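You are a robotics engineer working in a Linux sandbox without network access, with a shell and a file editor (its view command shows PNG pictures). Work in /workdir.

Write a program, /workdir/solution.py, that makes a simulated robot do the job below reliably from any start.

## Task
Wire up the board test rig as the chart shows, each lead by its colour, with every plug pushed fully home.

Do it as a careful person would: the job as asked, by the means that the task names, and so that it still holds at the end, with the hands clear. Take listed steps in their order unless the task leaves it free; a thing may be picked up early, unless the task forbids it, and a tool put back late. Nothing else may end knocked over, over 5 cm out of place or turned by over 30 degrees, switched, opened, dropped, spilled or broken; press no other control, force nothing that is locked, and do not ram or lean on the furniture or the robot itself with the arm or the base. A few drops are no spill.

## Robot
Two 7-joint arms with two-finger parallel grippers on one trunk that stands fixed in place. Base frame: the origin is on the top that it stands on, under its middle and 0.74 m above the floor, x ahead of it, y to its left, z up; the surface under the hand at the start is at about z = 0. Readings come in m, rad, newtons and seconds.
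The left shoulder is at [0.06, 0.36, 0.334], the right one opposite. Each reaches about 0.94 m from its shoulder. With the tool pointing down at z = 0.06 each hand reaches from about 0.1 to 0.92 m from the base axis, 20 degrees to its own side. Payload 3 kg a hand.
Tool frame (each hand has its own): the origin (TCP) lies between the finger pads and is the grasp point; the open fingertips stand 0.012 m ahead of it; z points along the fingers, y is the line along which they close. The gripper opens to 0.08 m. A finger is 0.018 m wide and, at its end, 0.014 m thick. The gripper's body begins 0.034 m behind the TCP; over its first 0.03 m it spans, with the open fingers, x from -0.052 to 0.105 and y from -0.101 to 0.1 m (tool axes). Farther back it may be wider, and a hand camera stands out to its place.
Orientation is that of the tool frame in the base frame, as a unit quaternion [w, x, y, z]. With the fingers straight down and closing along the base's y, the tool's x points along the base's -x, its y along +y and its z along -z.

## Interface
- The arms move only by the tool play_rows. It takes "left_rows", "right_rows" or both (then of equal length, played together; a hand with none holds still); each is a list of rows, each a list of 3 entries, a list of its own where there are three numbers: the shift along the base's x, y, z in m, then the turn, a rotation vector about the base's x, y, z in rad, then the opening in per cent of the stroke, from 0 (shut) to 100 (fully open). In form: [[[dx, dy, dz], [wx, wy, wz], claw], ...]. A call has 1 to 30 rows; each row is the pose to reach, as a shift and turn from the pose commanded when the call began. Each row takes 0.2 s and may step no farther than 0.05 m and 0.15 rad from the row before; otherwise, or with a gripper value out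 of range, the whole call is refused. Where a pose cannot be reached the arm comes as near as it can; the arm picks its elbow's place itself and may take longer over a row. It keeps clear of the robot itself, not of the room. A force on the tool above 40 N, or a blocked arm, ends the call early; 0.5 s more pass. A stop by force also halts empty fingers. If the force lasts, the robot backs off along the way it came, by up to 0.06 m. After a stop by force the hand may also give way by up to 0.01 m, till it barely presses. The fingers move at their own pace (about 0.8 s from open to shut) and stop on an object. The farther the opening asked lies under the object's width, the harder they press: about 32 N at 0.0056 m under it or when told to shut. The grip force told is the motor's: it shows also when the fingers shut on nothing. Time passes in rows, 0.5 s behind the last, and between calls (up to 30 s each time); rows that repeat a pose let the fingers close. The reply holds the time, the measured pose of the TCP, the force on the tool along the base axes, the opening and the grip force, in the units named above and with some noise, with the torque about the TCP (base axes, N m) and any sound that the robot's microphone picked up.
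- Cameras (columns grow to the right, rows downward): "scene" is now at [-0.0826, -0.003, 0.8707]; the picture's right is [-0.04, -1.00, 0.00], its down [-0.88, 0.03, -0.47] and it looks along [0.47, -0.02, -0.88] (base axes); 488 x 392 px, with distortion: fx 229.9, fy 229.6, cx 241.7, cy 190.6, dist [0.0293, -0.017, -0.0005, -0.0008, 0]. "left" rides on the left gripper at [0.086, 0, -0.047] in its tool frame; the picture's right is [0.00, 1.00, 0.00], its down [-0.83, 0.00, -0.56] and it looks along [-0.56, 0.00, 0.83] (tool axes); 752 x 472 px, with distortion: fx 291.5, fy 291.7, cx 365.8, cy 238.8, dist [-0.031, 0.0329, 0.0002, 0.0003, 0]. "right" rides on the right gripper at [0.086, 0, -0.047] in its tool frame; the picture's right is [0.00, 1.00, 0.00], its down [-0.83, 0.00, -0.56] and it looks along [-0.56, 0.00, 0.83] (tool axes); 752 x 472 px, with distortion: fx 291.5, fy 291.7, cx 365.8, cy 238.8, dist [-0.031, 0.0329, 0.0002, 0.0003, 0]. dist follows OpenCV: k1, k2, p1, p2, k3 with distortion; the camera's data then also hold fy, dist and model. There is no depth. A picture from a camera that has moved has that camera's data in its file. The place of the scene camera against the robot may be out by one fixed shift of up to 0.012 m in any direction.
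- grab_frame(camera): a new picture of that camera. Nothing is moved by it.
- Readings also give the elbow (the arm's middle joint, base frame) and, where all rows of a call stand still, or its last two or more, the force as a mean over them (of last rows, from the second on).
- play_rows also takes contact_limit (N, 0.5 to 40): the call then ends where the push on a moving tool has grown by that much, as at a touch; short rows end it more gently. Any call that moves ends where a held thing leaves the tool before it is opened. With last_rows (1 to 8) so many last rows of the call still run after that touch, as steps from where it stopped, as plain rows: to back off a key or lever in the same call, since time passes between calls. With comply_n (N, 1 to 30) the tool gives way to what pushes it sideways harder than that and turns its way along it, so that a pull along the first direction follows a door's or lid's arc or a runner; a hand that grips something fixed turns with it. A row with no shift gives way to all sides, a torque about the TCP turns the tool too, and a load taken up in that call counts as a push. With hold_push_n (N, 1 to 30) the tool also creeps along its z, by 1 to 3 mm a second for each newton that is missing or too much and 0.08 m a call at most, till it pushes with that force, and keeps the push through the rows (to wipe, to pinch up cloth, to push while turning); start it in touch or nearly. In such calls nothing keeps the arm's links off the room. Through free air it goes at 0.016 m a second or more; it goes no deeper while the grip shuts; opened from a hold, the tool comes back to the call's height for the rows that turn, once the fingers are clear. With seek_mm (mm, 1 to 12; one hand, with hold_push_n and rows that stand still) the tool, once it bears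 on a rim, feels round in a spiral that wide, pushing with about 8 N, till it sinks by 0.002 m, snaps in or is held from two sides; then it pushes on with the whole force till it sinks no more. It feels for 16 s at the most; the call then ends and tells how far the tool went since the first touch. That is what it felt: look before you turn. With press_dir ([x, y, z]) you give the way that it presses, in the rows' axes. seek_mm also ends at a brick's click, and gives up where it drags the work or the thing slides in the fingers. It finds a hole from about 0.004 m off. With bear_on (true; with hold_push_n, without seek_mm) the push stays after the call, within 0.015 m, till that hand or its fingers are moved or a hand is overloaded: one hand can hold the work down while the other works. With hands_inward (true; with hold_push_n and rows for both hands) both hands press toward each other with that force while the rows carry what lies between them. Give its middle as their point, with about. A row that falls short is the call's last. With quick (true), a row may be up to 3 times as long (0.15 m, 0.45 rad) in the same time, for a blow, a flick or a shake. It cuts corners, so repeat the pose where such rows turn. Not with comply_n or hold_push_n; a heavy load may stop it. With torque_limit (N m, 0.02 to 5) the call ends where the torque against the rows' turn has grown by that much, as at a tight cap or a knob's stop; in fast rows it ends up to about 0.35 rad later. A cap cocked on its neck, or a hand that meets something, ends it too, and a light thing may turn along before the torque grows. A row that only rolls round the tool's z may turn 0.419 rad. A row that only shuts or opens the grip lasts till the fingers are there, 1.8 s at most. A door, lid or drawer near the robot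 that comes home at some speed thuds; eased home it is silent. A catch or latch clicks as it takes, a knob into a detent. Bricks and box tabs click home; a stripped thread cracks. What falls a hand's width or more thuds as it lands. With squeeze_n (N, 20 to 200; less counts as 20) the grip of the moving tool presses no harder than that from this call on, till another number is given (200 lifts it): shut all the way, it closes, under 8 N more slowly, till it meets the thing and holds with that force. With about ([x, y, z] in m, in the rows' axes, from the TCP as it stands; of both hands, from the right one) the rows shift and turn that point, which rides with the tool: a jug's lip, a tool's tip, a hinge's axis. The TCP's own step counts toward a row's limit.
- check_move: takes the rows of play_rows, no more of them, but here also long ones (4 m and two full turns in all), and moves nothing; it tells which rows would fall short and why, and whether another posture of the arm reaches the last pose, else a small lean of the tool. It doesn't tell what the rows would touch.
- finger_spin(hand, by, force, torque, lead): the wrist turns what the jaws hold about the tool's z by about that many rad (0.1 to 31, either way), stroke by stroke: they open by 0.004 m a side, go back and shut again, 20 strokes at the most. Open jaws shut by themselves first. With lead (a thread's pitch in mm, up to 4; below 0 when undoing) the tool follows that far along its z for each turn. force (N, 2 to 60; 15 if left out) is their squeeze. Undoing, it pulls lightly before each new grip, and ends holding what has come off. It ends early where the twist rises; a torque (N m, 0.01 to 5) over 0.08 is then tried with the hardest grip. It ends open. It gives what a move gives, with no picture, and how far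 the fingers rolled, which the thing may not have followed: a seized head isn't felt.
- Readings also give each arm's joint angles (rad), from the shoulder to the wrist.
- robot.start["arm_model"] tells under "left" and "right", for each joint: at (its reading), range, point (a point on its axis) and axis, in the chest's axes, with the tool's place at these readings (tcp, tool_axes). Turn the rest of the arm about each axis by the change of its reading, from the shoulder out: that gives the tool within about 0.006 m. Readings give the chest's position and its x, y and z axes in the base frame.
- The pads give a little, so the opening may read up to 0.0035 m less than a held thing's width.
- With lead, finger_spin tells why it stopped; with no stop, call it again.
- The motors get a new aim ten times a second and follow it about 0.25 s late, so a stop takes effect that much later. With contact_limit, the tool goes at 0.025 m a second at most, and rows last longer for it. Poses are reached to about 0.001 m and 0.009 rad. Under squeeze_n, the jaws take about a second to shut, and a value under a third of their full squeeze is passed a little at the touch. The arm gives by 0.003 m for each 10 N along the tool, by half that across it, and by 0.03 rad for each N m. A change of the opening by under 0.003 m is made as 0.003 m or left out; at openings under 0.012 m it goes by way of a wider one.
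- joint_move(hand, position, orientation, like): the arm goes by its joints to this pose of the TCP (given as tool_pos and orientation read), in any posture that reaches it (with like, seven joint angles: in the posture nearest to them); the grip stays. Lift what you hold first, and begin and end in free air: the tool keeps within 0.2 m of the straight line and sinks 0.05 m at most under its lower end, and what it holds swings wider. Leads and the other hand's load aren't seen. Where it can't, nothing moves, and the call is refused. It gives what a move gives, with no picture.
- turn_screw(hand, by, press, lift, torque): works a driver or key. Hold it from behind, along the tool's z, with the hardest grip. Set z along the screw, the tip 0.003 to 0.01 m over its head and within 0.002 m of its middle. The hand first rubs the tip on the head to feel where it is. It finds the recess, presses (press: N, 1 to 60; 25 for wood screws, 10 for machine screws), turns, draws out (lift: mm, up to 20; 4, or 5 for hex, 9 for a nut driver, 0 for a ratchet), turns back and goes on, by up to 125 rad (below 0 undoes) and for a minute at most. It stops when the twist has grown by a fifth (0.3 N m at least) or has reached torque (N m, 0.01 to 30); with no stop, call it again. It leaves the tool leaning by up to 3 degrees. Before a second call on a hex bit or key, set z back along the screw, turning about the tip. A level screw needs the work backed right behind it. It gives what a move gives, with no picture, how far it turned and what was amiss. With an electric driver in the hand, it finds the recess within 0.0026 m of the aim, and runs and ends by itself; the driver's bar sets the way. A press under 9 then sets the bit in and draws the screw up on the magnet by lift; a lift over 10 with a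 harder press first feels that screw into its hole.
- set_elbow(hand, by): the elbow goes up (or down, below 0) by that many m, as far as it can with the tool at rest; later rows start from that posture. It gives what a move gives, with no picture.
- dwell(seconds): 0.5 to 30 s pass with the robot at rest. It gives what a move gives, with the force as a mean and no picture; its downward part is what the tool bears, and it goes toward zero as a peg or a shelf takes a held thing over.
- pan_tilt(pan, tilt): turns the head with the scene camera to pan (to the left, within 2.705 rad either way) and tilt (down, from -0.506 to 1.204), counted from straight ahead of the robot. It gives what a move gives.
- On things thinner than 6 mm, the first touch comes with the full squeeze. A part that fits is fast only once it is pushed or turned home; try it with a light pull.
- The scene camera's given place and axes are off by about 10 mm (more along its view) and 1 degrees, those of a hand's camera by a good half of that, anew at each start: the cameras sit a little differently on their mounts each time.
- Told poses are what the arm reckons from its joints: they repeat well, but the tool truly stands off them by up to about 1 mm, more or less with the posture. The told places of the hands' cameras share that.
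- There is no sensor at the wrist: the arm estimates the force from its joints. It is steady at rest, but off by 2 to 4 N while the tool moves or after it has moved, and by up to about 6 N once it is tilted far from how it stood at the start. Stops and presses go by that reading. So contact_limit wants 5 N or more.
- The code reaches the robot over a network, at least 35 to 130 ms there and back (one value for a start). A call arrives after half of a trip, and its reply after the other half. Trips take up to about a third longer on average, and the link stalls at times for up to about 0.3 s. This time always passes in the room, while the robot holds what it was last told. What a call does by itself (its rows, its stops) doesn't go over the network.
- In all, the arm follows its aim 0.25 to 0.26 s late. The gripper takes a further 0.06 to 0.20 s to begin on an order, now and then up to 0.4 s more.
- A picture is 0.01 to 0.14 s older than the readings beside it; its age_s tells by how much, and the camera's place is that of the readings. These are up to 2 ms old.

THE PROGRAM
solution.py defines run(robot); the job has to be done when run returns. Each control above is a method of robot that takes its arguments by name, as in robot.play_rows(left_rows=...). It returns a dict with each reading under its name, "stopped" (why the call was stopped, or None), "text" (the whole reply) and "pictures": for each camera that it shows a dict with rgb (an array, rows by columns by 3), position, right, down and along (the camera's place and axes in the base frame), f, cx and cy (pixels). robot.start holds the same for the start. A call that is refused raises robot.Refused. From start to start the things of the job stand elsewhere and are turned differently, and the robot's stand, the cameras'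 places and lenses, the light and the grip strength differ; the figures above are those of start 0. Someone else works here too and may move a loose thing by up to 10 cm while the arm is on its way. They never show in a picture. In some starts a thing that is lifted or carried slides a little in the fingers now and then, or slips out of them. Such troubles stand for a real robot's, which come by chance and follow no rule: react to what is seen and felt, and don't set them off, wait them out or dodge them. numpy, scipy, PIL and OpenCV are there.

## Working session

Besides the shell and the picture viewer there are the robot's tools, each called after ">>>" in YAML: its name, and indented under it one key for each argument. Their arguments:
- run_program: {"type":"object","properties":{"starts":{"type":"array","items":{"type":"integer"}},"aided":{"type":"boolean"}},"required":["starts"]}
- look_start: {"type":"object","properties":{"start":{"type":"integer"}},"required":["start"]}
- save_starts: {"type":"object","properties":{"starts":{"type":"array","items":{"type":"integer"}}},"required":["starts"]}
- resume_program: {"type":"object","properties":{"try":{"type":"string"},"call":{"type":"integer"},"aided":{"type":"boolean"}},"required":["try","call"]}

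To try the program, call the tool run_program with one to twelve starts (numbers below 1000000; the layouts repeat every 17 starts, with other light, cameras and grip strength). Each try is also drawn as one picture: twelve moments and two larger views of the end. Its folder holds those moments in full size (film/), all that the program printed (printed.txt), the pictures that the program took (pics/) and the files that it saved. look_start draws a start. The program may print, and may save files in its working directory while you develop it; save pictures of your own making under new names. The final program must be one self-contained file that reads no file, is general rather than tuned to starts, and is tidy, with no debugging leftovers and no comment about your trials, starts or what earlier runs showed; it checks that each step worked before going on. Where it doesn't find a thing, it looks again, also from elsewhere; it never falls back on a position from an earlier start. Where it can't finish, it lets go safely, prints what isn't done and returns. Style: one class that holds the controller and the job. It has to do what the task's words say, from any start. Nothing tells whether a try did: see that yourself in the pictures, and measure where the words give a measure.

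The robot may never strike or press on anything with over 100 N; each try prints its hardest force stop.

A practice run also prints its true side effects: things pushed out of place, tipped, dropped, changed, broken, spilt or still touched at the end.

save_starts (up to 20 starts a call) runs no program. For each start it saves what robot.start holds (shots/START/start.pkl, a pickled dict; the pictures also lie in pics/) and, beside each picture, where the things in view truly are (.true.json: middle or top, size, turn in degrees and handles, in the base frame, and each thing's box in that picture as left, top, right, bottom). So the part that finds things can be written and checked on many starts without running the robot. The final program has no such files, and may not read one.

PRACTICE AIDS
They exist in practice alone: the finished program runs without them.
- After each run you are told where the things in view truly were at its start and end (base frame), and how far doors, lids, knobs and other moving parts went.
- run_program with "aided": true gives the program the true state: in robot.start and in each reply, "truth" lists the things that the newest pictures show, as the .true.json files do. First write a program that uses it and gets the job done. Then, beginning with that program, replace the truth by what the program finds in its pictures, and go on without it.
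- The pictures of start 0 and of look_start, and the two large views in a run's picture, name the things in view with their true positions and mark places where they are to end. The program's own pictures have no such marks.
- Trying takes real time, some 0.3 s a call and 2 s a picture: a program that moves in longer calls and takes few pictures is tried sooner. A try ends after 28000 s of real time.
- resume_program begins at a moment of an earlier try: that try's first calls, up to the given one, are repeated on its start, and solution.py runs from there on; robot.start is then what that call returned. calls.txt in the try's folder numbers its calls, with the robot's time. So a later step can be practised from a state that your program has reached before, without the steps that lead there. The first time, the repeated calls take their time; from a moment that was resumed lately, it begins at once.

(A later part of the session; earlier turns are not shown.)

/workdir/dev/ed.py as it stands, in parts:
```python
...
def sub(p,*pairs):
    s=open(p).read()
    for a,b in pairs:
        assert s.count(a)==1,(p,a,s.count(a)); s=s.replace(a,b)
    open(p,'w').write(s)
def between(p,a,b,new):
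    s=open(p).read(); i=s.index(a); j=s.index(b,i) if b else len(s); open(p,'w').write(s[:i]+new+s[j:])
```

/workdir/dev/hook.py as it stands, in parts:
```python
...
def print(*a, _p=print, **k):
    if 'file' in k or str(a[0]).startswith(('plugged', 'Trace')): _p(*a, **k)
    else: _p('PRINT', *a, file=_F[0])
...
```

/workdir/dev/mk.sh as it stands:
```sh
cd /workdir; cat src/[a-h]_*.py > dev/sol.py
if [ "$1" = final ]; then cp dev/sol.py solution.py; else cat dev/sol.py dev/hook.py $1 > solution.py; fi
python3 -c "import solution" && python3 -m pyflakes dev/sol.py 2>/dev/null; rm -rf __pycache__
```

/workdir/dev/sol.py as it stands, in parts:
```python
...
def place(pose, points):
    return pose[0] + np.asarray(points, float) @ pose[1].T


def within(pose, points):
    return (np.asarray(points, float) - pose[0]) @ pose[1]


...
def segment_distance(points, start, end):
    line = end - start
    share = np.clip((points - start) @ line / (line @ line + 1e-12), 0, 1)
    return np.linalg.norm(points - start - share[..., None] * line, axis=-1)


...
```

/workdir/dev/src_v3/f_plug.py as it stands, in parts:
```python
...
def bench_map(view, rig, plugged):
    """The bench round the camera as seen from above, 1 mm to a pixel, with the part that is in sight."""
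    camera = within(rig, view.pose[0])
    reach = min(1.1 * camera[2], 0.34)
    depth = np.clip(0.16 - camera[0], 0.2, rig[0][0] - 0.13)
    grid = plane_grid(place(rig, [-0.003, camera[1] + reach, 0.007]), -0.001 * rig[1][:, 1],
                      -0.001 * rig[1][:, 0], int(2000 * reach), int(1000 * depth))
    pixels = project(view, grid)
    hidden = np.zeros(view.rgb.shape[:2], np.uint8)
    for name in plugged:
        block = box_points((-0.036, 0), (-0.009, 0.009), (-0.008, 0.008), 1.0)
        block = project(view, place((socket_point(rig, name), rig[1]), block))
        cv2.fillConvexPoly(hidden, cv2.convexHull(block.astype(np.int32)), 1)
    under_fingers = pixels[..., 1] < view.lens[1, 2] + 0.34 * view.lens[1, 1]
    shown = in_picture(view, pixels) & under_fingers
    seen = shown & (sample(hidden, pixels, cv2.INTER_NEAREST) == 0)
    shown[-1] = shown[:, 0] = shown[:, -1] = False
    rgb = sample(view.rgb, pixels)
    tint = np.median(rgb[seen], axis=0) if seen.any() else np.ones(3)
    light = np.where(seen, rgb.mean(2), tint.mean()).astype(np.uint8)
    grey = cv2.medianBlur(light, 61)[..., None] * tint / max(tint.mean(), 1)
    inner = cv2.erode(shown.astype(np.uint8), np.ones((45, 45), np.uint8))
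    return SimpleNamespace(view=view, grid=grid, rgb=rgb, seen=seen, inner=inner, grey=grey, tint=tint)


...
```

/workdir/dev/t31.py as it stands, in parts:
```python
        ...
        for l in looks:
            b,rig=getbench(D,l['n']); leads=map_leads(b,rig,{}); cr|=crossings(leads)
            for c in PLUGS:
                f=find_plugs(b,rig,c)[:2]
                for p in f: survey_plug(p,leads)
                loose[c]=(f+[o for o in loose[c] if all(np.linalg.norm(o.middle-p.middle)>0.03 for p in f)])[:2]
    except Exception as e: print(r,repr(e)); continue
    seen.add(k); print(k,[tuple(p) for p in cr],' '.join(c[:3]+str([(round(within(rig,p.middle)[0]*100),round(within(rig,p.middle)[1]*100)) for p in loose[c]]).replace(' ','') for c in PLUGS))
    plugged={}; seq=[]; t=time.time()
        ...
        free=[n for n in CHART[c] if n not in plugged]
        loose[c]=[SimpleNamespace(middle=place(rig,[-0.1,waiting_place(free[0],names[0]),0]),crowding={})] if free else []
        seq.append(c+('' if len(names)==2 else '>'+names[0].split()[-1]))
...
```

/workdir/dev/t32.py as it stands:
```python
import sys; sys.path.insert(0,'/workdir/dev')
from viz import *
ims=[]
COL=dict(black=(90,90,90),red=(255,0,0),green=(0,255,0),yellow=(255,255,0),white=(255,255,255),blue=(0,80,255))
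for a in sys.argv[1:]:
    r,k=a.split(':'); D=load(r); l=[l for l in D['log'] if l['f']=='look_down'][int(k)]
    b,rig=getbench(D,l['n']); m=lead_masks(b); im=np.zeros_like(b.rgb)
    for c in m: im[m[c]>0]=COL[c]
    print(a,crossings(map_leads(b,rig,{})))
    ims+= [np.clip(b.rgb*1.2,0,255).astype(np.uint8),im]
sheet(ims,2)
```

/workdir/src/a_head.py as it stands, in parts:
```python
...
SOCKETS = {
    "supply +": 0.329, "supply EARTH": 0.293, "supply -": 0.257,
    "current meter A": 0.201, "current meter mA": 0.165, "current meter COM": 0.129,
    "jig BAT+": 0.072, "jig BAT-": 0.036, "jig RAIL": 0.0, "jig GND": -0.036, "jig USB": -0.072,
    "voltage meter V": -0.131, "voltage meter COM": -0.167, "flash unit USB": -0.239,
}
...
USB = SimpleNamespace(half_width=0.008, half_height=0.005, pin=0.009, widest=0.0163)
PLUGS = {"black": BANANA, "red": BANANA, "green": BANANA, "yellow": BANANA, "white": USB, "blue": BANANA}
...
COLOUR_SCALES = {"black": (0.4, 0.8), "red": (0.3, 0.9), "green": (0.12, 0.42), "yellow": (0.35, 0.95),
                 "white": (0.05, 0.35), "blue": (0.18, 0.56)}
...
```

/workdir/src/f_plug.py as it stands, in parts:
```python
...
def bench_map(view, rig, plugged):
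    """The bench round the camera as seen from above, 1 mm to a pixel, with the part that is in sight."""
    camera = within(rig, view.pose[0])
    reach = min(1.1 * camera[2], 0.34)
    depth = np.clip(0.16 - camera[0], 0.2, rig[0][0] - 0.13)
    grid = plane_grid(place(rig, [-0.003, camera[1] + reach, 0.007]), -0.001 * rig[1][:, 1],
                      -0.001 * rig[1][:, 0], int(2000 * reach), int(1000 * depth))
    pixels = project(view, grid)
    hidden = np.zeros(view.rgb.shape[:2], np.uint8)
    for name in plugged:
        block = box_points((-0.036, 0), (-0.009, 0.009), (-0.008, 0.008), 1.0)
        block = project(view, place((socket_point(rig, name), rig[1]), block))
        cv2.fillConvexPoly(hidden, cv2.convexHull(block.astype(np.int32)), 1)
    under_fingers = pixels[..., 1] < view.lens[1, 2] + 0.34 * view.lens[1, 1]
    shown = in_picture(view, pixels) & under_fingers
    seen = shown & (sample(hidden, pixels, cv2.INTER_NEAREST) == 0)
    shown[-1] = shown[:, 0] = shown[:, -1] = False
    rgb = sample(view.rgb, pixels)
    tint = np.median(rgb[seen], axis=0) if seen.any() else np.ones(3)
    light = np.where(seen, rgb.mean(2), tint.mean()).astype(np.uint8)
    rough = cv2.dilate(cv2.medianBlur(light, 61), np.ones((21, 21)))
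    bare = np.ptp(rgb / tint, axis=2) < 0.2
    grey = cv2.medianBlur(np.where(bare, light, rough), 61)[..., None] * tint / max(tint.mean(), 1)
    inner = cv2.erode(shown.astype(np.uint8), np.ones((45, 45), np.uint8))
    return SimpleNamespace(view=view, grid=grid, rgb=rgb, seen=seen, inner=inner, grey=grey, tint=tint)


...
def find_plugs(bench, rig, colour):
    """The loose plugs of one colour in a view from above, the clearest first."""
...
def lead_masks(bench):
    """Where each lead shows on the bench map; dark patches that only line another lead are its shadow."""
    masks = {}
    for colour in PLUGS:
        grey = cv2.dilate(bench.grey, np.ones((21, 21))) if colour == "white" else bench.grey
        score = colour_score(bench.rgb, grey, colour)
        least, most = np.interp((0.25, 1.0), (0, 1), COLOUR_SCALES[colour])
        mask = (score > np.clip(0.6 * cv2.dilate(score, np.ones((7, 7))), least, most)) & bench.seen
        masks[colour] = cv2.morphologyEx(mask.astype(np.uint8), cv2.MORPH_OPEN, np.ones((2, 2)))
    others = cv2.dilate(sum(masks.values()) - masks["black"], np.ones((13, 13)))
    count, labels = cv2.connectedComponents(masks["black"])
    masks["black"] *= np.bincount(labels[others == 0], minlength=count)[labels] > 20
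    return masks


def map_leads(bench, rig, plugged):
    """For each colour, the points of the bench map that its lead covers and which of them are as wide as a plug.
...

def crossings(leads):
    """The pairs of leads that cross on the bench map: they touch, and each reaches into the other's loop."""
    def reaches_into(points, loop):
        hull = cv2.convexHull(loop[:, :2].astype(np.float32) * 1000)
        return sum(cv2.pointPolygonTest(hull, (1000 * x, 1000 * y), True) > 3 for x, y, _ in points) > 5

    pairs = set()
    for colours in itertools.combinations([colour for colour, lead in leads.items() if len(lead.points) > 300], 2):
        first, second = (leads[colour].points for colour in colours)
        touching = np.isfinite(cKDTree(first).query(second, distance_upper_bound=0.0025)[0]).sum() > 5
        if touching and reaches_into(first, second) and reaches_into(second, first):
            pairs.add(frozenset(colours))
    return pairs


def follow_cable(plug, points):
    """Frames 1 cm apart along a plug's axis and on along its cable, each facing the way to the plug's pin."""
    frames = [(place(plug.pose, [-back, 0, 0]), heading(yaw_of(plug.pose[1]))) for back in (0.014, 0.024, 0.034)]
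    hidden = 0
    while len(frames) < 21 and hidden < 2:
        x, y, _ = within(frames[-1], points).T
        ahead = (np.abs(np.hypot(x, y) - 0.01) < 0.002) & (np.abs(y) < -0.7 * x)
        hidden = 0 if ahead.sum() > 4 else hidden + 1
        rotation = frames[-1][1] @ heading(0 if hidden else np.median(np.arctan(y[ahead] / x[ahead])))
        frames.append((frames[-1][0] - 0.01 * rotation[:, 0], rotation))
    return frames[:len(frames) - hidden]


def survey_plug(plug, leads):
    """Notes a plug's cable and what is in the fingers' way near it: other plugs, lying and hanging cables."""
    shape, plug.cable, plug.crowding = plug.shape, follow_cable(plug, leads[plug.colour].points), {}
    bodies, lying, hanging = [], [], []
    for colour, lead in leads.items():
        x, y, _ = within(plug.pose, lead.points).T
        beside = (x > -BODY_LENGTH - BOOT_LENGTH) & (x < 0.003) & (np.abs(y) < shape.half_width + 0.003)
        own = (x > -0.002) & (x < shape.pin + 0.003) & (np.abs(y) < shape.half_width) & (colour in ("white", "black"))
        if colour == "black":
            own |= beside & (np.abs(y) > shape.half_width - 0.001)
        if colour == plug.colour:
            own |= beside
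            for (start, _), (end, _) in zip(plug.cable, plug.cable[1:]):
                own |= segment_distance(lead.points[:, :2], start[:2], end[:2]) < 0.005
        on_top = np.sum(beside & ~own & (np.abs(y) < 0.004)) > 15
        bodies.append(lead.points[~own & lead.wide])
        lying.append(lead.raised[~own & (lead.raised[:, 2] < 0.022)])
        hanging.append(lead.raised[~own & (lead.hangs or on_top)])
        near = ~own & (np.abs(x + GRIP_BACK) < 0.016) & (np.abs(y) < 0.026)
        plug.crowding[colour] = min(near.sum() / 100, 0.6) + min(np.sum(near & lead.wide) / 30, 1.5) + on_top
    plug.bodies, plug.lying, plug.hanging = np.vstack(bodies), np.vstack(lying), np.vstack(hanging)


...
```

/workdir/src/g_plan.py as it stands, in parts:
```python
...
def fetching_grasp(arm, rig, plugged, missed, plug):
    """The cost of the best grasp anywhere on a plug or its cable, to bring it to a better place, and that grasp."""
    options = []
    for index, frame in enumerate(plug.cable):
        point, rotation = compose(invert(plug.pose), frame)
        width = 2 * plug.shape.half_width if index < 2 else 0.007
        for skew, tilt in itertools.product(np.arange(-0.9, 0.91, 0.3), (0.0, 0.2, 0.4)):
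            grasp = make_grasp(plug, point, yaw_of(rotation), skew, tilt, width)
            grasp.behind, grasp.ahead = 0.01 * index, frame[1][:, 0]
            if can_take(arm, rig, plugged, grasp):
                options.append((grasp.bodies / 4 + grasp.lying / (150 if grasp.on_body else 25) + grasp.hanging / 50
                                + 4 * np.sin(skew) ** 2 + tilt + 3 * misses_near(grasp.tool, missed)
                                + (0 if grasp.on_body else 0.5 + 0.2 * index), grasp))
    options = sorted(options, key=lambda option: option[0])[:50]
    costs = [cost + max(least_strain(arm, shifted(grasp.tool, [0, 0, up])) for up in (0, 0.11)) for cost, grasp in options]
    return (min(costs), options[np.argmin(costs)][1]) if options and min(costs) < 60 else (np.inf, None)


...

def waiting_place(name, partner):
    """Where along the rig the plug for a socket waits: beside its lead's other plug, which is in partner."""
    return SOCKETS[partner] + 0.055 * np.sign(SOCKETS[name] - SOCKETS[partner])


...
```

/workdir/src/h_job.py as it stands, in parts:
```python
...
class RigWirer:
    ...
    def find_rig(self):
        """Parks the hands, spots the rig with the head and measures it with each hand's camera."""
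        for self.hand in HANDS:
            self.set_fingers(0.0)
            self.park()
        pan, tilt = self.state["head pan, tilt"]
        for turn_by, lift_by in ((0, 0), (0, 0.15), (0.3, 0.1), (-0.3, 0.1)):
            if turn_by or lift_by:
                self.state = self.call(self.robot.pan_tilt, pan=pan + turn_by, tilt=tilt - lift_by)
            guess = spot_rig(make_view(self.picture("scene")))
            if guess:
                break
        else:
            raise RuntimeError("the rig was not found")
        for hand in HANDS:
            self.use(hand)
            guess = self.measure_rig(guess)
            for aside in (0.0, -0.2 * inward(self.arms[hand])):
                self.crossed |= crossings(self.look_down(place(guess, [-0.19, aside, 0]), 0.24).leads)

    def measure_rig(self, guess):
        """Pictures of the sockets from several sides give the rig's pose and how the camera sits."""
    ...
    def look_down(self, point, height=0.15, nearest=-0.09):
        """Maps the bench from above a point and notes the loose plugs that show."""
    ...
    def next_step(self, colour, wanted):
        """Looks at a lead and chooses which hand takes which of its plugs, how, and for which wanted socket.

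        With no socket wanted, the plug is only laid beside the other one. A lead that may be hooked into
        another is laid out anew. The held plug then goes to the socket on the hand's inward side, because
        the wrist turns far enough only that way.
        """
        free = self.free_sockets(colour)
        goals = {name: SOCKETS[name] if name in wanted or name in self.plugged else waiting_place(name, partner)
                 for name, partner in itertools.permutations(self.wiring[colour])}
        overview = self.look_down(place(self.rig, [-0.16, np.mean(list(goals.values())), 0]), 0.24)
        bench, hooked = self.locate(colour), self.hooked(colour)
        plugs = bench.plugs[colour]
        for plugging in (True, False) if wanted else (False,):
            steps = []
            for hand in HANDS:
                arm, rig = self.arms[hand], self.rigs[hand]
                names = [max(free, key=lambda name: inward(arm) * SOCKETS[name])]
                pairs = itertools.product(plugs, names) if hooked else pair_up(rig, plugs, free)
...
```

View /tmp/m.png

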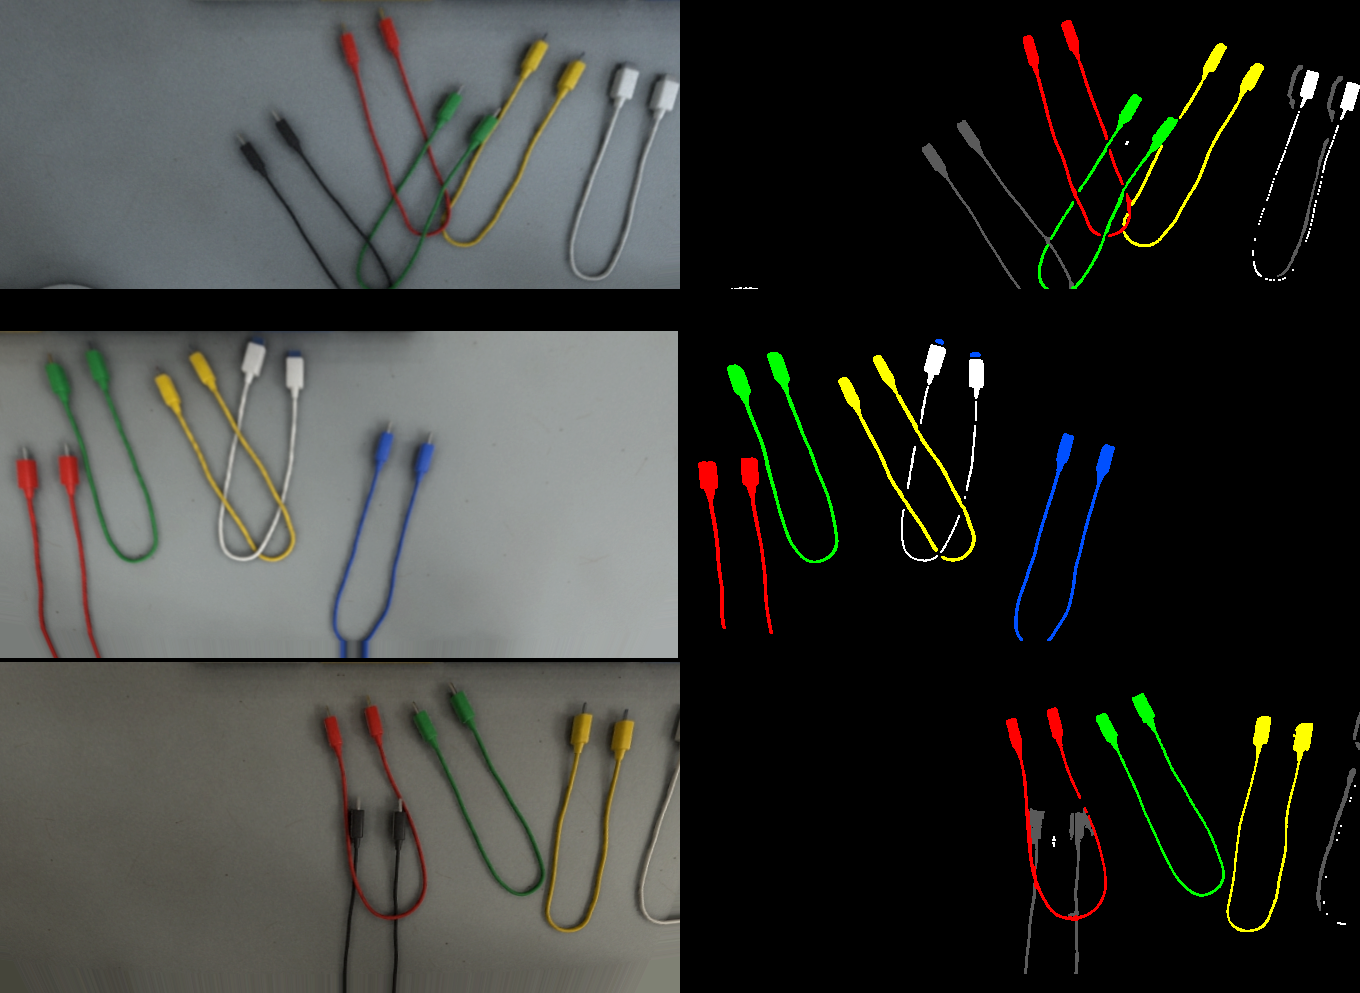

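```bash
cd /workdir; python3 - <<'E'
import sys; sys.path.insert(0,'/workdir/dev')
from ed import *
sub('f_plug.py',("""        least, most = np.interp((0.25, 1.0), (0, 1), COLOUR_SCALES[colour])
""","""        shares = {"black": (0.45, 0.55), "white": (0.12, 0.35)}.get(colour, (0.25, 1.0))
        least, most = np.interp(shares, (0, 1), COLOUR_SCALES[colour])
"""),("np.clip(0.6 * cv2.dilate(score","np.clip(0.55 * cv2.dilate(score"),
("distance_upper_bound=0.0025)[0]).sum() > 5\n        if touching","distance_upper_bound=0.005)[0]).sum() > 5\n        if touching"),
("True) > 3 for x, y, _ in points) > 5","True) > 4 for x, y, _ in points) > 12"))
E
sh dev/mk.sh; python3 dev/t31.py;  python3 dev/t32.py 015_start14:1 015_start3:1 014_start16:1 
```

```text
3 [('green', 'yellow')] bla[(-8,32),(-6,28)] red[(-12,15),(-12,19)] gre[(-11,10),(-9,6)] yel[(-3,-3),(-5,-6)] whi[(-13,-9),(-14,-13)] blu[(-2,-29),(-4,-25)]
     ['green>COM', 'black', 'red', 'yellow', 'green>GND', 'white', 'blue'] 0.1s
2 [('red', 'black'), ('white', 'black')] bla[(-17,19),(-17,15)] red[(-6,17),(-7,21)] gre[(-5,8),(-7,11)] yel[(-7,-4),(-8,-8)] whi[(-7,-15),(-8,-19)] blu[(-6,-30),(-7,-26)]
     ['red', 'yellow>COM', 'white', 'green', 'yellow>BAT+', 'black', 'blue'] 0.1s
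14 [('green', 'red'), ('yellow', 'white'), ('green', 'white'), ('red', 'yellow'), ('green', 'black')] bla[(-16,29),(-14,26)] red[(-4,15),(-5,19)] gre[(-13,6),(-11,9)] yel[(-8,-3),(-6,1)] whi[(-9,-9),(-10,-13)] blu[(-5,-20),(-6,-24)]
     ['red', 'yellow>COM', 'white', 'blue', 'green', 'yellow>BAT+', 'black'] 0.1s
12 [('yellow', 'white'), ('white', 'black'), ('blue', 'white'), ('green', 'yellow')] bla[(-6,30),(-8,27)] red[(-3,16),(-4,20)] gre[(-7,4),(-8,8)] yel[(-7,-7),(-5,-3)] whi[(-8,-11),(-8,-16)] blu[(-6,-21),(-8,-24)]
     ['red', 'yellow>COM', 'white', 'blue', 'green', 'yellow>BAT+', 'black'] 0.1s
1 [('yellow', 'white')] bla[(-14,31),(-13,27)] red[(-14,8),(-15,12)] gre[(-5,9),(-4,5)] yel[(-4,-6),(-6,-2)] whi[(-4,-15),(-3,-11)] blu[(-13,-28),(-12,-24)]
     ['yellow>COM', 'white', 'green', 'red', 'yellow>BAT+', 'black', 'blue'] 0.1s
5 [('white', 'black')] bla[(-8,30),(-10,26)] red[(-13,16),(-14,20)] gre[(-5,13),(-6,17)] yel[(-4,4),(-6,8)] whi[(-5,-16),(-4,-12)] blu[(-9,-29),(-10,-25)]
     ['white', 'green', 'red', 'yellow', 'black', 'blue'] 0.1s
16 [('white', 'black')] bla[(-15,29),(-12,25)] red[(-9,15),(-11,19)] gre[(-10,7),(-12,10)] yel[(-4,0),(-3,-4)] whi[(-9,-13),(-10,-17)] blu[(-3,-23),(-4,-27)]
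     ['red', 'yellow>COM', 'blue', 'white', 'green', 'yellow>BAT+', 'black'] 0.1s
8 [('green', 'yellow')] bla[(-8,30),(-7,26)] red[(-13,14),(-16,17)] gre[(-5,9),(-5,5)] yel[(-11,-1),(-12,3)] whi[(-8,-16),(-9,-20)] blu[(-1,-34),(0,-30)]
     ['white', 'green', 'red', 'yellow', 'black', 'blue'] 0.1s
0 [('green', 'yellow'), ('white', 'black')] bla[(-6,31),(-4,35)] red[(-9,23),(-6,20)] gre[(-12,4),(-14,7)] yel[(-11,-5),(-10,-2)] whi[(-5,-10),(-4,-14)] blu[(-11,-24),(-14,-21)]
     ['yellow', 'white', 'green', 'black', 'blue', 'red'] 0.1s
015_start14:1 {frozenset({'white', 'yellow'}), frozenset({'white', 'green'}), frozenset({'red', 'green'})}
015_start3:1 {frozenset({'yellow', 'green'})}
014_start16:1 set()
```

View /tmp/m.png

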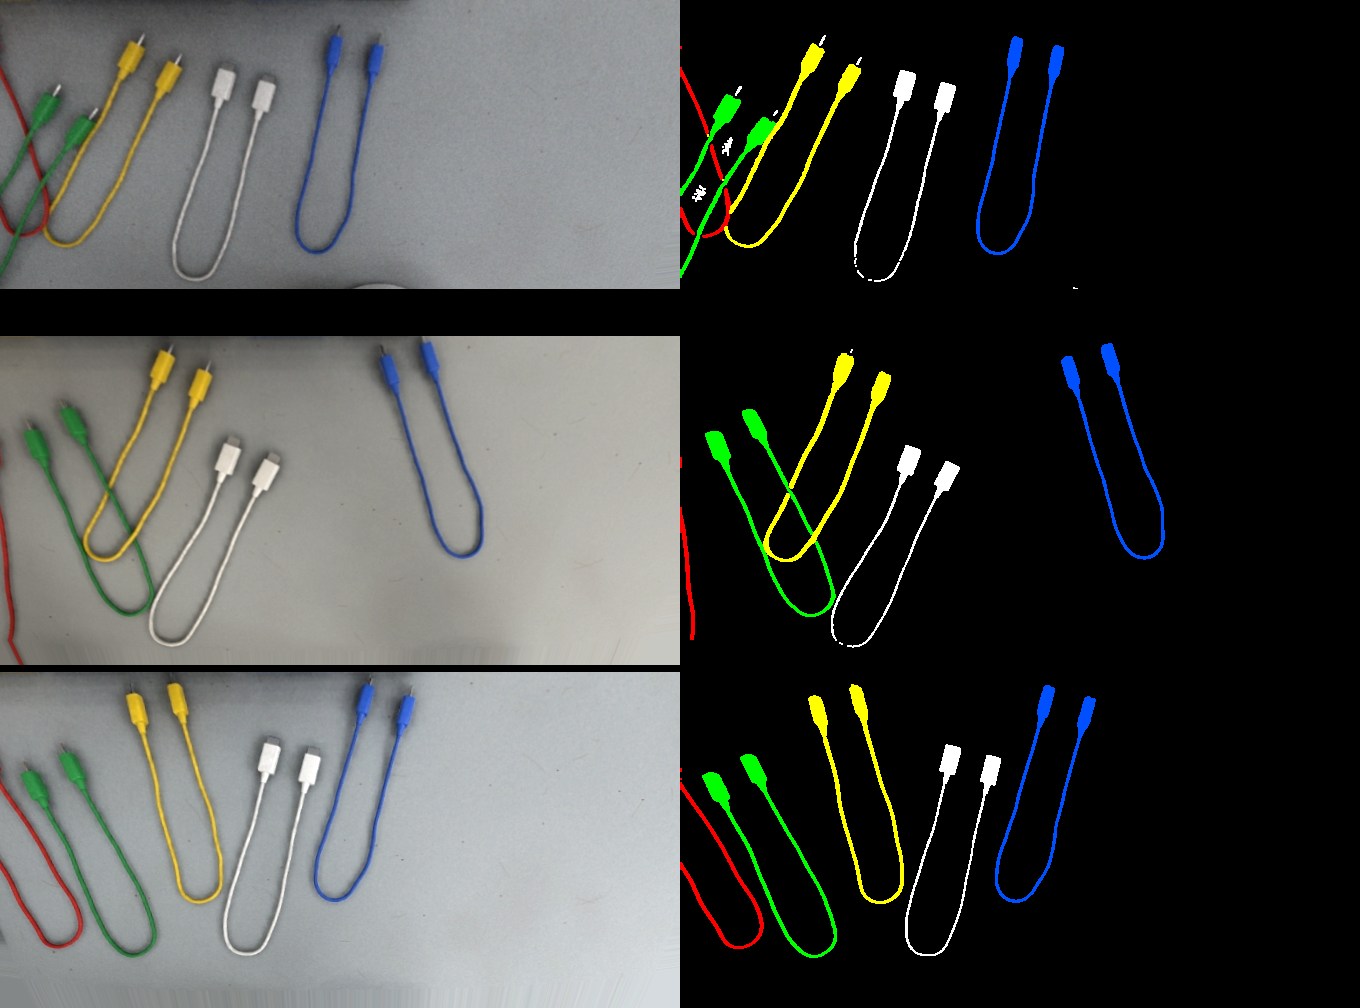

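```bash
cd /workdir; python3 - <<'E'
import sys; sys.path.insert(0,'/workdir/dev')
from ed import *
between('f_plug.py','def crossings','def follow_cable','')
sub('f_plug.py',('len(frames) < 21','len(frames) < 25'),('def survey_plug','''def crossings(loose):
    """The pairs of colours whose loose leads cross each other."""
    def straddles(first, second):
        along, offset = np.diff(first, axis=0)[:, None], second - first[:-1, None]
        left = along[..., 0] * offset[..., 1] > along[..., 1] * offset[..., 0]
        return left[:, 1:] != left[:, :-1]

    lines = [(colour, np.array([point for point, _ in plug.cable])) for colour in loose for plug in loose[colour]]
    return {frozenset((first, second)) for (first, a), (second, b) in itertools.combinations(lines, 2)
            if first != second and (straddles(a, b) & straddles(b, a).T).any()}


def survey_plug'''))
sub('g_plan.py',('enumerate(plug.cable):','enumerate(plug.cable[:20]):'))
sub('h_job.py',("""                self.crossed |= crossings(self.look_down(place(guess, [-0.19, aside, 0]), 0.24).leads)
""","""                self.look_down(place(guess, [-0.19, aside, 0]), 0.24)
                self.crossed |= crossings(self.loose)
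"""))
import os; os.chdir('/workdir/dev')
sub('t31.py',("cr|=crossings(leads)","pass"),("for p in f)])[:2]\n","for p in f)])[:2]\n            cr|=crossings(loose)\n"))
sub('t32.py',("print(a,crossings(map_leads(b,rig,{})))","""leads=map_leads(b,rig,{})
    for c in PLUGS:
        for p in find_plugs(b,rig,c)[:2]:
            survey_plug(p,leads)
            for q,_ in p.cable:
                d=within(rig,q)-within(rig,b.grid[0,0]); cv2.circle(im,(round(-d[1]*1000),round(-d[0]*1000)),2,(255,0,255),-1)"""))
E
sh dev/mk.sh; python3 dev/t31.py | cut -c1-100;  python3 dev/t32.py 015_start14:0 015_start1:1 015_start2:0 
```

```text
3 [('green', 'yellow')] bla[(-8,32),(-6,28)] red[(-12,15),(-12,19)] gre[(-11,10),(-9,6)] yel[(-3,-3)
     ['green>COM', 'black', 'red', 'yellow', 'green>GND', 'white', 'blue'] 0.1s
2 [('red', 'black')] bla[(-17,19),(-17,15)] red[(-6,17),(-7,21)] gre[(-5,8),(-7,11)] yel[(-7,-4),(-8
     ['red', 'yellow>COM', 'white', 'green', 'yellow>BAT+', 'black', 'blue'] 0.1s
14 [('yellow', 'red'), ('green', 'red'), ('green', 'black')] bla[(-16,29),(-14,26)] red[(-4,15),(-5,
     ['red', 'yellow>COM', 'white', 'blue', 'green', 'yellow>BAT+', 'black'] 0.1s
12 [('white', 'blue'), ('green', 'yellow')] bla[(-6,30),(-8,27)] red[(-3,16),(-4,20)] gre[(-7,4),(-8
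     ['red', 'yellow>COM', 'white', 'blue', 'green', 'yellow>BAT+', 'black'] 0.1s
1 [] bla[(-14,31),(-13,27)] red[(-14,8),(-15,12)] gre[(-5,9),(-4,5)] yel[(-4,-6),(-6,-2)] whi[(-4,-1
     ['yellow>COM', 'white', 'green', 'red', 'yellow>BAT+', 'black', 'blue'] 0.1s
5 [] bla[(-8,30),(-10,26)] red[(-13,16),(-14,20)] gre[(-5,13),(-6,17)] yel[(-4,4),(-6,8)] whi[(-5,-1
     ['white', 'green', 'red', 'yellow', 'black', 'blue'] 0.1s
16 [] bla[(-15,29),(-12,25)] red[(-9,15),(-11,19)] gre[(-10,7),(-12,10)] yel[(-4,0),(-3,-4)] whi[(-9
     ['red', 'yellow>COM', 'blue', 'white', 'green', 'yellow>BAT+', 'black'] 0.1s
8 [] bla[(-8,30),(-7,26)] red[(-13,14),(-16,17)] gre[(-5,9),(-5,5)] yel[(-11,-1),(-12,3)] whi[(-8,-1
     ['white', 'green', 'red', 'yellow', 'black', 'blue'] 0.1s
0 [('green', 'yellow')] bla[(-6,31),(-4,35)] red[(-9,23),(-6,20)] gre[(-12,4),(-14,7)] yel[(-11,-5),
     ['yellow', 'white', 'green', 'black', 'blue', 'red'] 0.1s
```

View /tmp/m.png

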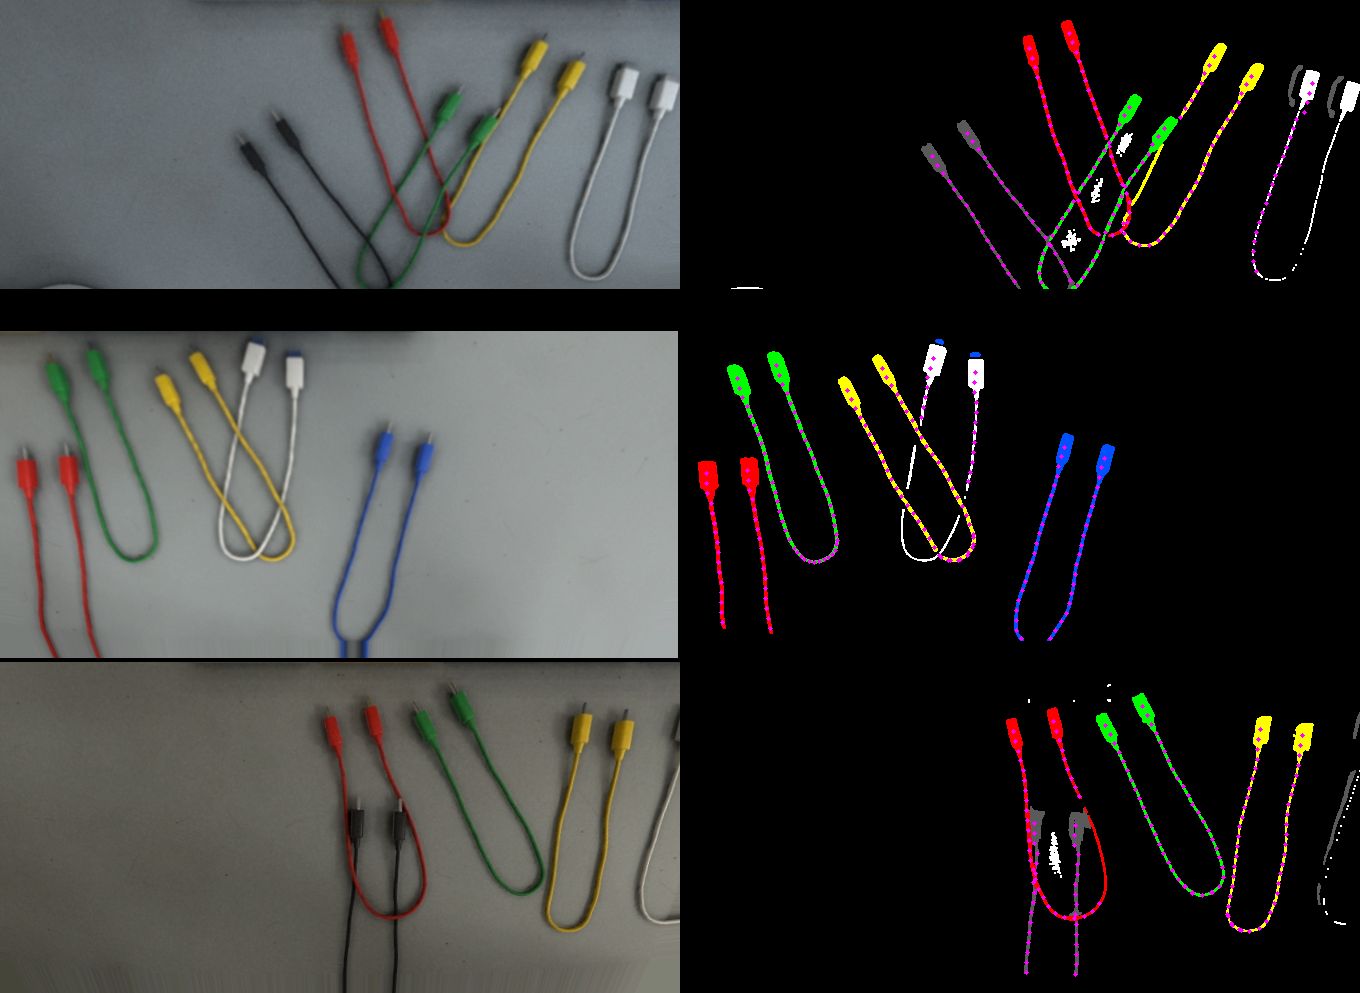

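```bash
cd /workdir; python3 - <<'E'
import sys; sys.path.insert(0,'/workdir/dev')
from ed import *
sub('f_plug.py',('len(frames) < 25 and hidden < 2','len(frames) < 25 and hidden < 4'),
 ('cv2.dilate(bench.grey, np.ones((21, 21))) if colour','cv2.dilate(bench.grey, np.ones((51, 51))) if colour'),
 ('"white": (0.12, 0.35)}','"white": (0.08, 0.35)}'),
 ("""    rough = cv2.dilate(cv2.medianBlur(light, 61), np.ones((21, 21)))
    bare = np.ptp(rgb / tint, axis=2) < 0.2
    grey = cv2.medianBlur(np.where(bare, light, rough), 61)[..., None] * tint / max(tint.mean(), 1)
""","""    grey = cv2.medianBlur(light, 61)[..., None] * tint / max(tint.mean(), 1)
"""),("ahead.sum() > 4 else","ahead.sum() > 3 else"))
E
sh dev/mk.sh; python3 dev/t31.py | cut -c1-90 | grep -v "^  ";  python3 dev/t32.py 015_start14:0 015_start1:1 015_start2:1 
```

```text
3 [('yellow', 'green')] bla[(-8,32),(-6,28)] red[(-12,15),(-12,19)] gre[(-11,10),(-9,6)] y
2 [('black', 'red')] bla[(-17,19),(-17,15)] red[(-6,17),(-7,21)] gre[(-5,8),(-7,11)] yel[(
14 [('red', 'green'), ('red', 'yellow'), ('black', 'green')] bla[(-16,29),(-14,26)] red[(-
12 [('yellow', 'green'), ('white', 'blue')] bla[(-6,30),(-8,27)] red[(-3,16),(-4,20)] gre[
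1 [('white', 'yellow')] bla[(-14,31),(-13,27)] red[(-14,8),(-15,12)] gre[(-5,9),(-4,5)] ye
5 [] bla[(-8,30),(-10,26)] red[(-13,16),(-14,20)] gre[(-5,13),(-6,17)] yel[(-4,4),(-6,8)] 
16 [] bla[(-15,29),(-12,25)] red[(-9,15),(-11,19)] gre[(-10,7),(-12,10)] yel[(-4,0),(-3,-4
8 [] bla[(-8,30),(-7,26)] red[(-13,14),(-16,17)] gre[(-5,9),(-5,5)] yel[(-11,-1),(-12,3)] 
0 [('yellow', 'green')] bla[(-6,31),(-4,35)] red[(-9,23),(-6,20)] gre[(-12,4),(-14,7)] yel
```

View /tmp/m.png

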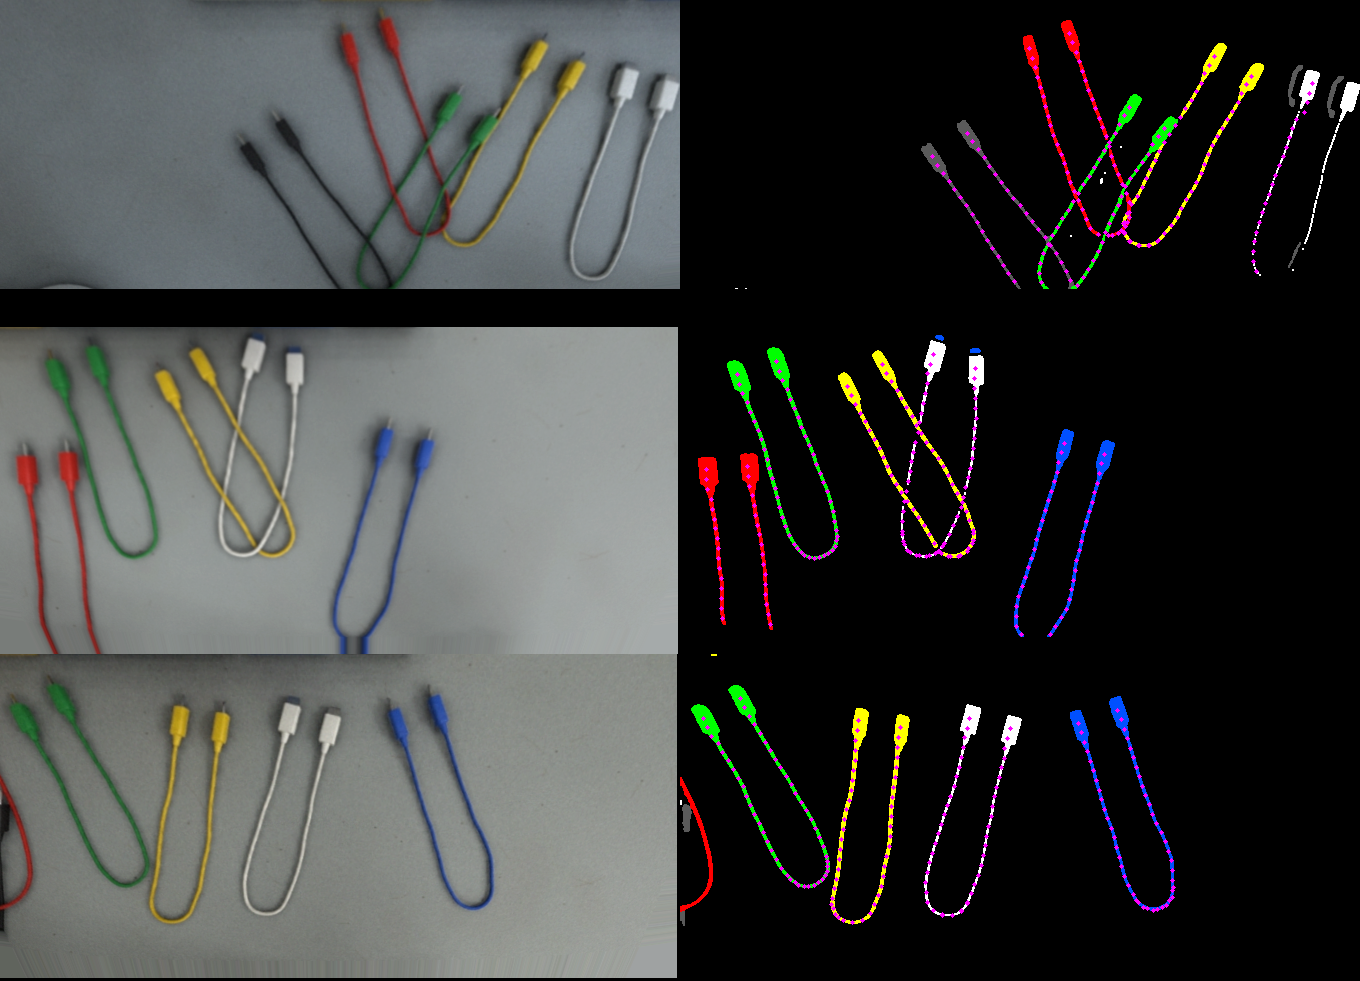

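```bash
cd /workdir; python3 - <<'E'
import sys; sys.path.insert(0,'/workdir/dev')
from ed import *
between('g_plan.py','def waiting_place',None,'''def lead_ends(names, filled):
    """Where along the rig a lead's ends belong: each at its socket if that is filled, else beside the other."""
    return tuple(SOCKETS[name] if name in filled else SOCKETS[other] + 0.055 * np.sign(SOCKETS[name] - SOCKETS[other])
                 for name, other in itertools.permutations(names))


@functools.cache
def covering(ends, x, y):
    """How badly a lead that hangs between two places along the rig covers a plug at x, y of the rig's frame."""
    middle, half, angles = np.mean(ends), np.ptp(ends) / 2, np.linspace(0, np.pi / 2, 4)
    leg = np.vstack([[0, half], np.c_[1.57 * half - 0.23 - half * np.sin(angles), half * np.cos(angles)]])
    distances = [min(segment_distance(np.array([x, side * (y - middle)]), *part) for part in zip(leg, leg[1:]))
                 for side in (1, -1)]
    return np.exp(-(np.array(distances) / 0.028) ** 2).sum() * np.interp(-x, (0.05, 0.08, 0.16), (2.5, 1.2, 0.7))


def next_sockets(rig, wiring, loose, plugged, colours):
    """The lead to go on with and the sockets to fill now, in the order in which cables cover loose plugs least.

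    One free plug is enough to take a lead. Where that helps, a lead's second plug waits for other leads.
    """
    lying = {colour: [(*within(rig, plug.middle)[:2], plug.crowding) for plug in loose[colour]] for colour in colours}

    @functools.cache
    def best(filled):
        ends = {colour: lead_ends(names, filled) for colour, names in wiring.items() if not filled.isdisjoint(names)}
        options = []
        for colour in colours:
            free, plugs = tuple(name for name in wiring[colour] if name not in filled), lying[colour]
            if not free:
                continue
            if len(free) == 1 and colour not in plugged.values():
                plugs = [(-0.1, ends[colour][wiring[colour].index(free[0])], {})]
            others = [other for other in wiring if other != colour]
            costs = [sum(covering(ends[other], x, y) for other in others if other in ends) ** 1.5
                     * (3 if PLUGS[colour] is USB else 1)
                     + sum(crowding.get(other, 0) for other in others if other not in ends) for x, y, crowding in plugs]
            cost = min(costs, default=0) + 0.3 * max(costs, default=0)
            options.append((cost + best(filled.union(free))[0], colour, free))
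            if len(free) == 2 and plugs and PLUGS[colour] is not USB:
                farther = max(free, key=lambda name: abs(SOCKETS[name] - plugs[0][1]))
                options.append((cost + 0.6 + best(filled | {farther})[0], colour, (farther,)))
        return min(options, default=(0.0, None, ()))

    return best(frozenset(plugged))[1:]
''')
sub('h_job.py',("""        goals = {name: SOCKETS[name] if name in wanted or name in self.plugged else waiting_place(name, partner)
                 for name, partner in itertools.permutations(self.wiring[colour])}
""","""        goals = dict(zip(self.wiring[colour], lead_ends(self.wiring[colour], [*wanted, *self.plugged])))
"""))
import os; os.chdir('/workdir/dev')
sub('t31.py',("waiting_place(free[0],names[0])","lead_ends([free[0],names[0]],plugged)[0]"))
E
sh dev/mk.sh; python3 dev/t31.py | sed 's/^\([0-9]*\) .*bla/\1 bla/'
```

```text
3 bla[(-8,32),(-6,28)] red[(-12,15),(-12,19)] gre[(-11,10),(-9,6)] yel[(-3,-3),(-5,-6)] whi[(-13,-9),(-14,-13)] blu[(-2,-29),(-4,-25)]
 black', 'red', 'yellow', 'green>GND', 'white', 'blue'] 0.0s
2 bla[(-17,19),(-17,15)] red[(-6,17),(-7,21)] gre[(-5,8),(-7,11)] yel[(-7,-4),(-8,-8)] whi[(-7,-15),(-8,-19)] blu[(-6,-30),(-7,-26)]
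 black', 'yellow', 'green>GND', 'blue'] 0.0s
14 bla[(-16,29),(-14,26)] red[(-4,15),(-5,19)] gre[(-13,6),(-11,9)] yel[(-8,-3),(-6,1)] whi[(-9,-9),(-10,-13)] blu[(-5,-20),(-6,-24)]
 black'] 0.0s
12 bla[(-6,30),(-8,27)] red[(-3,16),(-4,20)] gre[(-7,4),(-8,8)] yel[(-7,-7),(-5,-3)] whi[(-8,-11),(-8,-16)] blu[(-6,-21),(-8,-24)]
 black'] 0.0s
1 bla[(-14,31),(-13,27)] red[(-14,8),(-15,12)] gre[(-5,9),(-4,5)] yel[(-4,-6),(-6,-2)] whi[(-4,-15),(-3,-11)] blu[(-13,-28),(-12,-24)]
 black', 'blue'] 0.0s
5 bla[(-8,30),(-10,26)] red[(-13,16),(-14,20)] gre[(-5,13),(-6,17)] yel[(-4,4),(-6,8)] whi[(-5,-16),(-4,-12)] blu[(-9,-29),(-10,-25)]
 black', 'blue'] 0.0s
16 bla[(-15,29),(-12,25)] red[(-9,15),(-11,19)] gre[(-10,7),(-12,10)] yel[(-4,0),(-3,-4)] whi[(-9,-13),(-10,-17)] blu[(-3,-23),(-4,-27)]
 black'] 0.0s
8 bla[(-8,30),(-7,26)] red[(-13,14),(-16,17)] gre[(-5,9),(-5,5)] yel[(-11,-1),(-12,3)] whi[(-8,-16),(-9,-20)] blu[(-1,-34),(0,-30)]
 black', 'blue'] 0.0s
0 bla[(-6,31),(-4,35)] red[(-9,23),(-6,20)] gre[(-12,4),(-14,7)] yel[(-11,-5),(-10,-2)] whi[(-5,-10),(-4,-14)] blu[(-11,-24),(-14,-21)]
 black', 'blue', 'red'] 0.0s
```

```bash
cd /workdir; python3 dev/t31.py | grep "^  "; sed -i 's/elif l.startswith(.PRINT The.): out/elif l.startswith("= next_sockets"): out.append("#"+l[14:])\n        elif l.startswith("PRINT The"): out/' dev/ev.py
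```

```text
     ['green>COM', 'black', 'red', 'yellow', 'green>GND', 'white', 'blue'] 0.1s
     ['white', 'green>COM', 'red', 'black', 'yellow', 'green>GND', 'blue'] 0.0s
     ['red', 'yellow', 'white', 'blue', 'green', 'black'] 0.0s
     ['red', 'yellow', 'white', 'blue', 'green', 'black'] 0.0s
     ['white', 'green>COM', 'red', 'yellow', 'green>GND', 'black', 'blue'] 0.0s
     ['white', 'green', 'red', 'yellow', 'black', 'blue'] 0.0s
     ['red', 'yellow', 'blue', 'white', 'green', 'black'] 0.0s
     ['white', 'green', 'red', 'yellow', 'black', 'blue'] 0.0s
     ['yellow', 'white', 'green', 'black', 'blue', 'red'] 0.0s
```

```bash
cd /workdir; sed -i 's|np.array(distances) / 0.028|np.array(distances) / 0.03|; s|cost + 0.6 + best|cost + 0.3 + best|; s|cost = min(costs, default=0) + 0.3 \* max|cost = min(costs, default=0) + 0.5 * max|' src/g_plan.py; sh dev/mk.sh; python3 dev/t31.py | grep "^  "
```

```text
     ['green>COM', 'black', 'red', 'yellow', 'green>GND', 'white', 'blue'] 0.0s
     ['white', 'green>COM', 'red', 'black', 'yellow', 'green>GND', 'blue'] 0.0s
     ['red', 'yellow', 'white', 'blue', 'green', 'black'] 0.0s
     ['red', 'yellow', 'blue>RAIL', 'white', 'blue>V', 'green', 'black'] 0.0s
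     ['white', 'green>COM', 'red', 'yellow', 'green>GND', 'black', 'blue'] 0.0s
     ['white', 'green', 'red', 'yellow', 'black', 'blue'] 0.0s
     ['red', 'yellow', 'blue>RAIL', 'white', 'blue>V', 'green', 'black'] 0.0s
     ['white', 'green', 'red', 'yellow', 'black', 'blue'] 0.0s
     ['yellow', 'white', 'green', 'black', 'blue', 'red'] 0.0s
```

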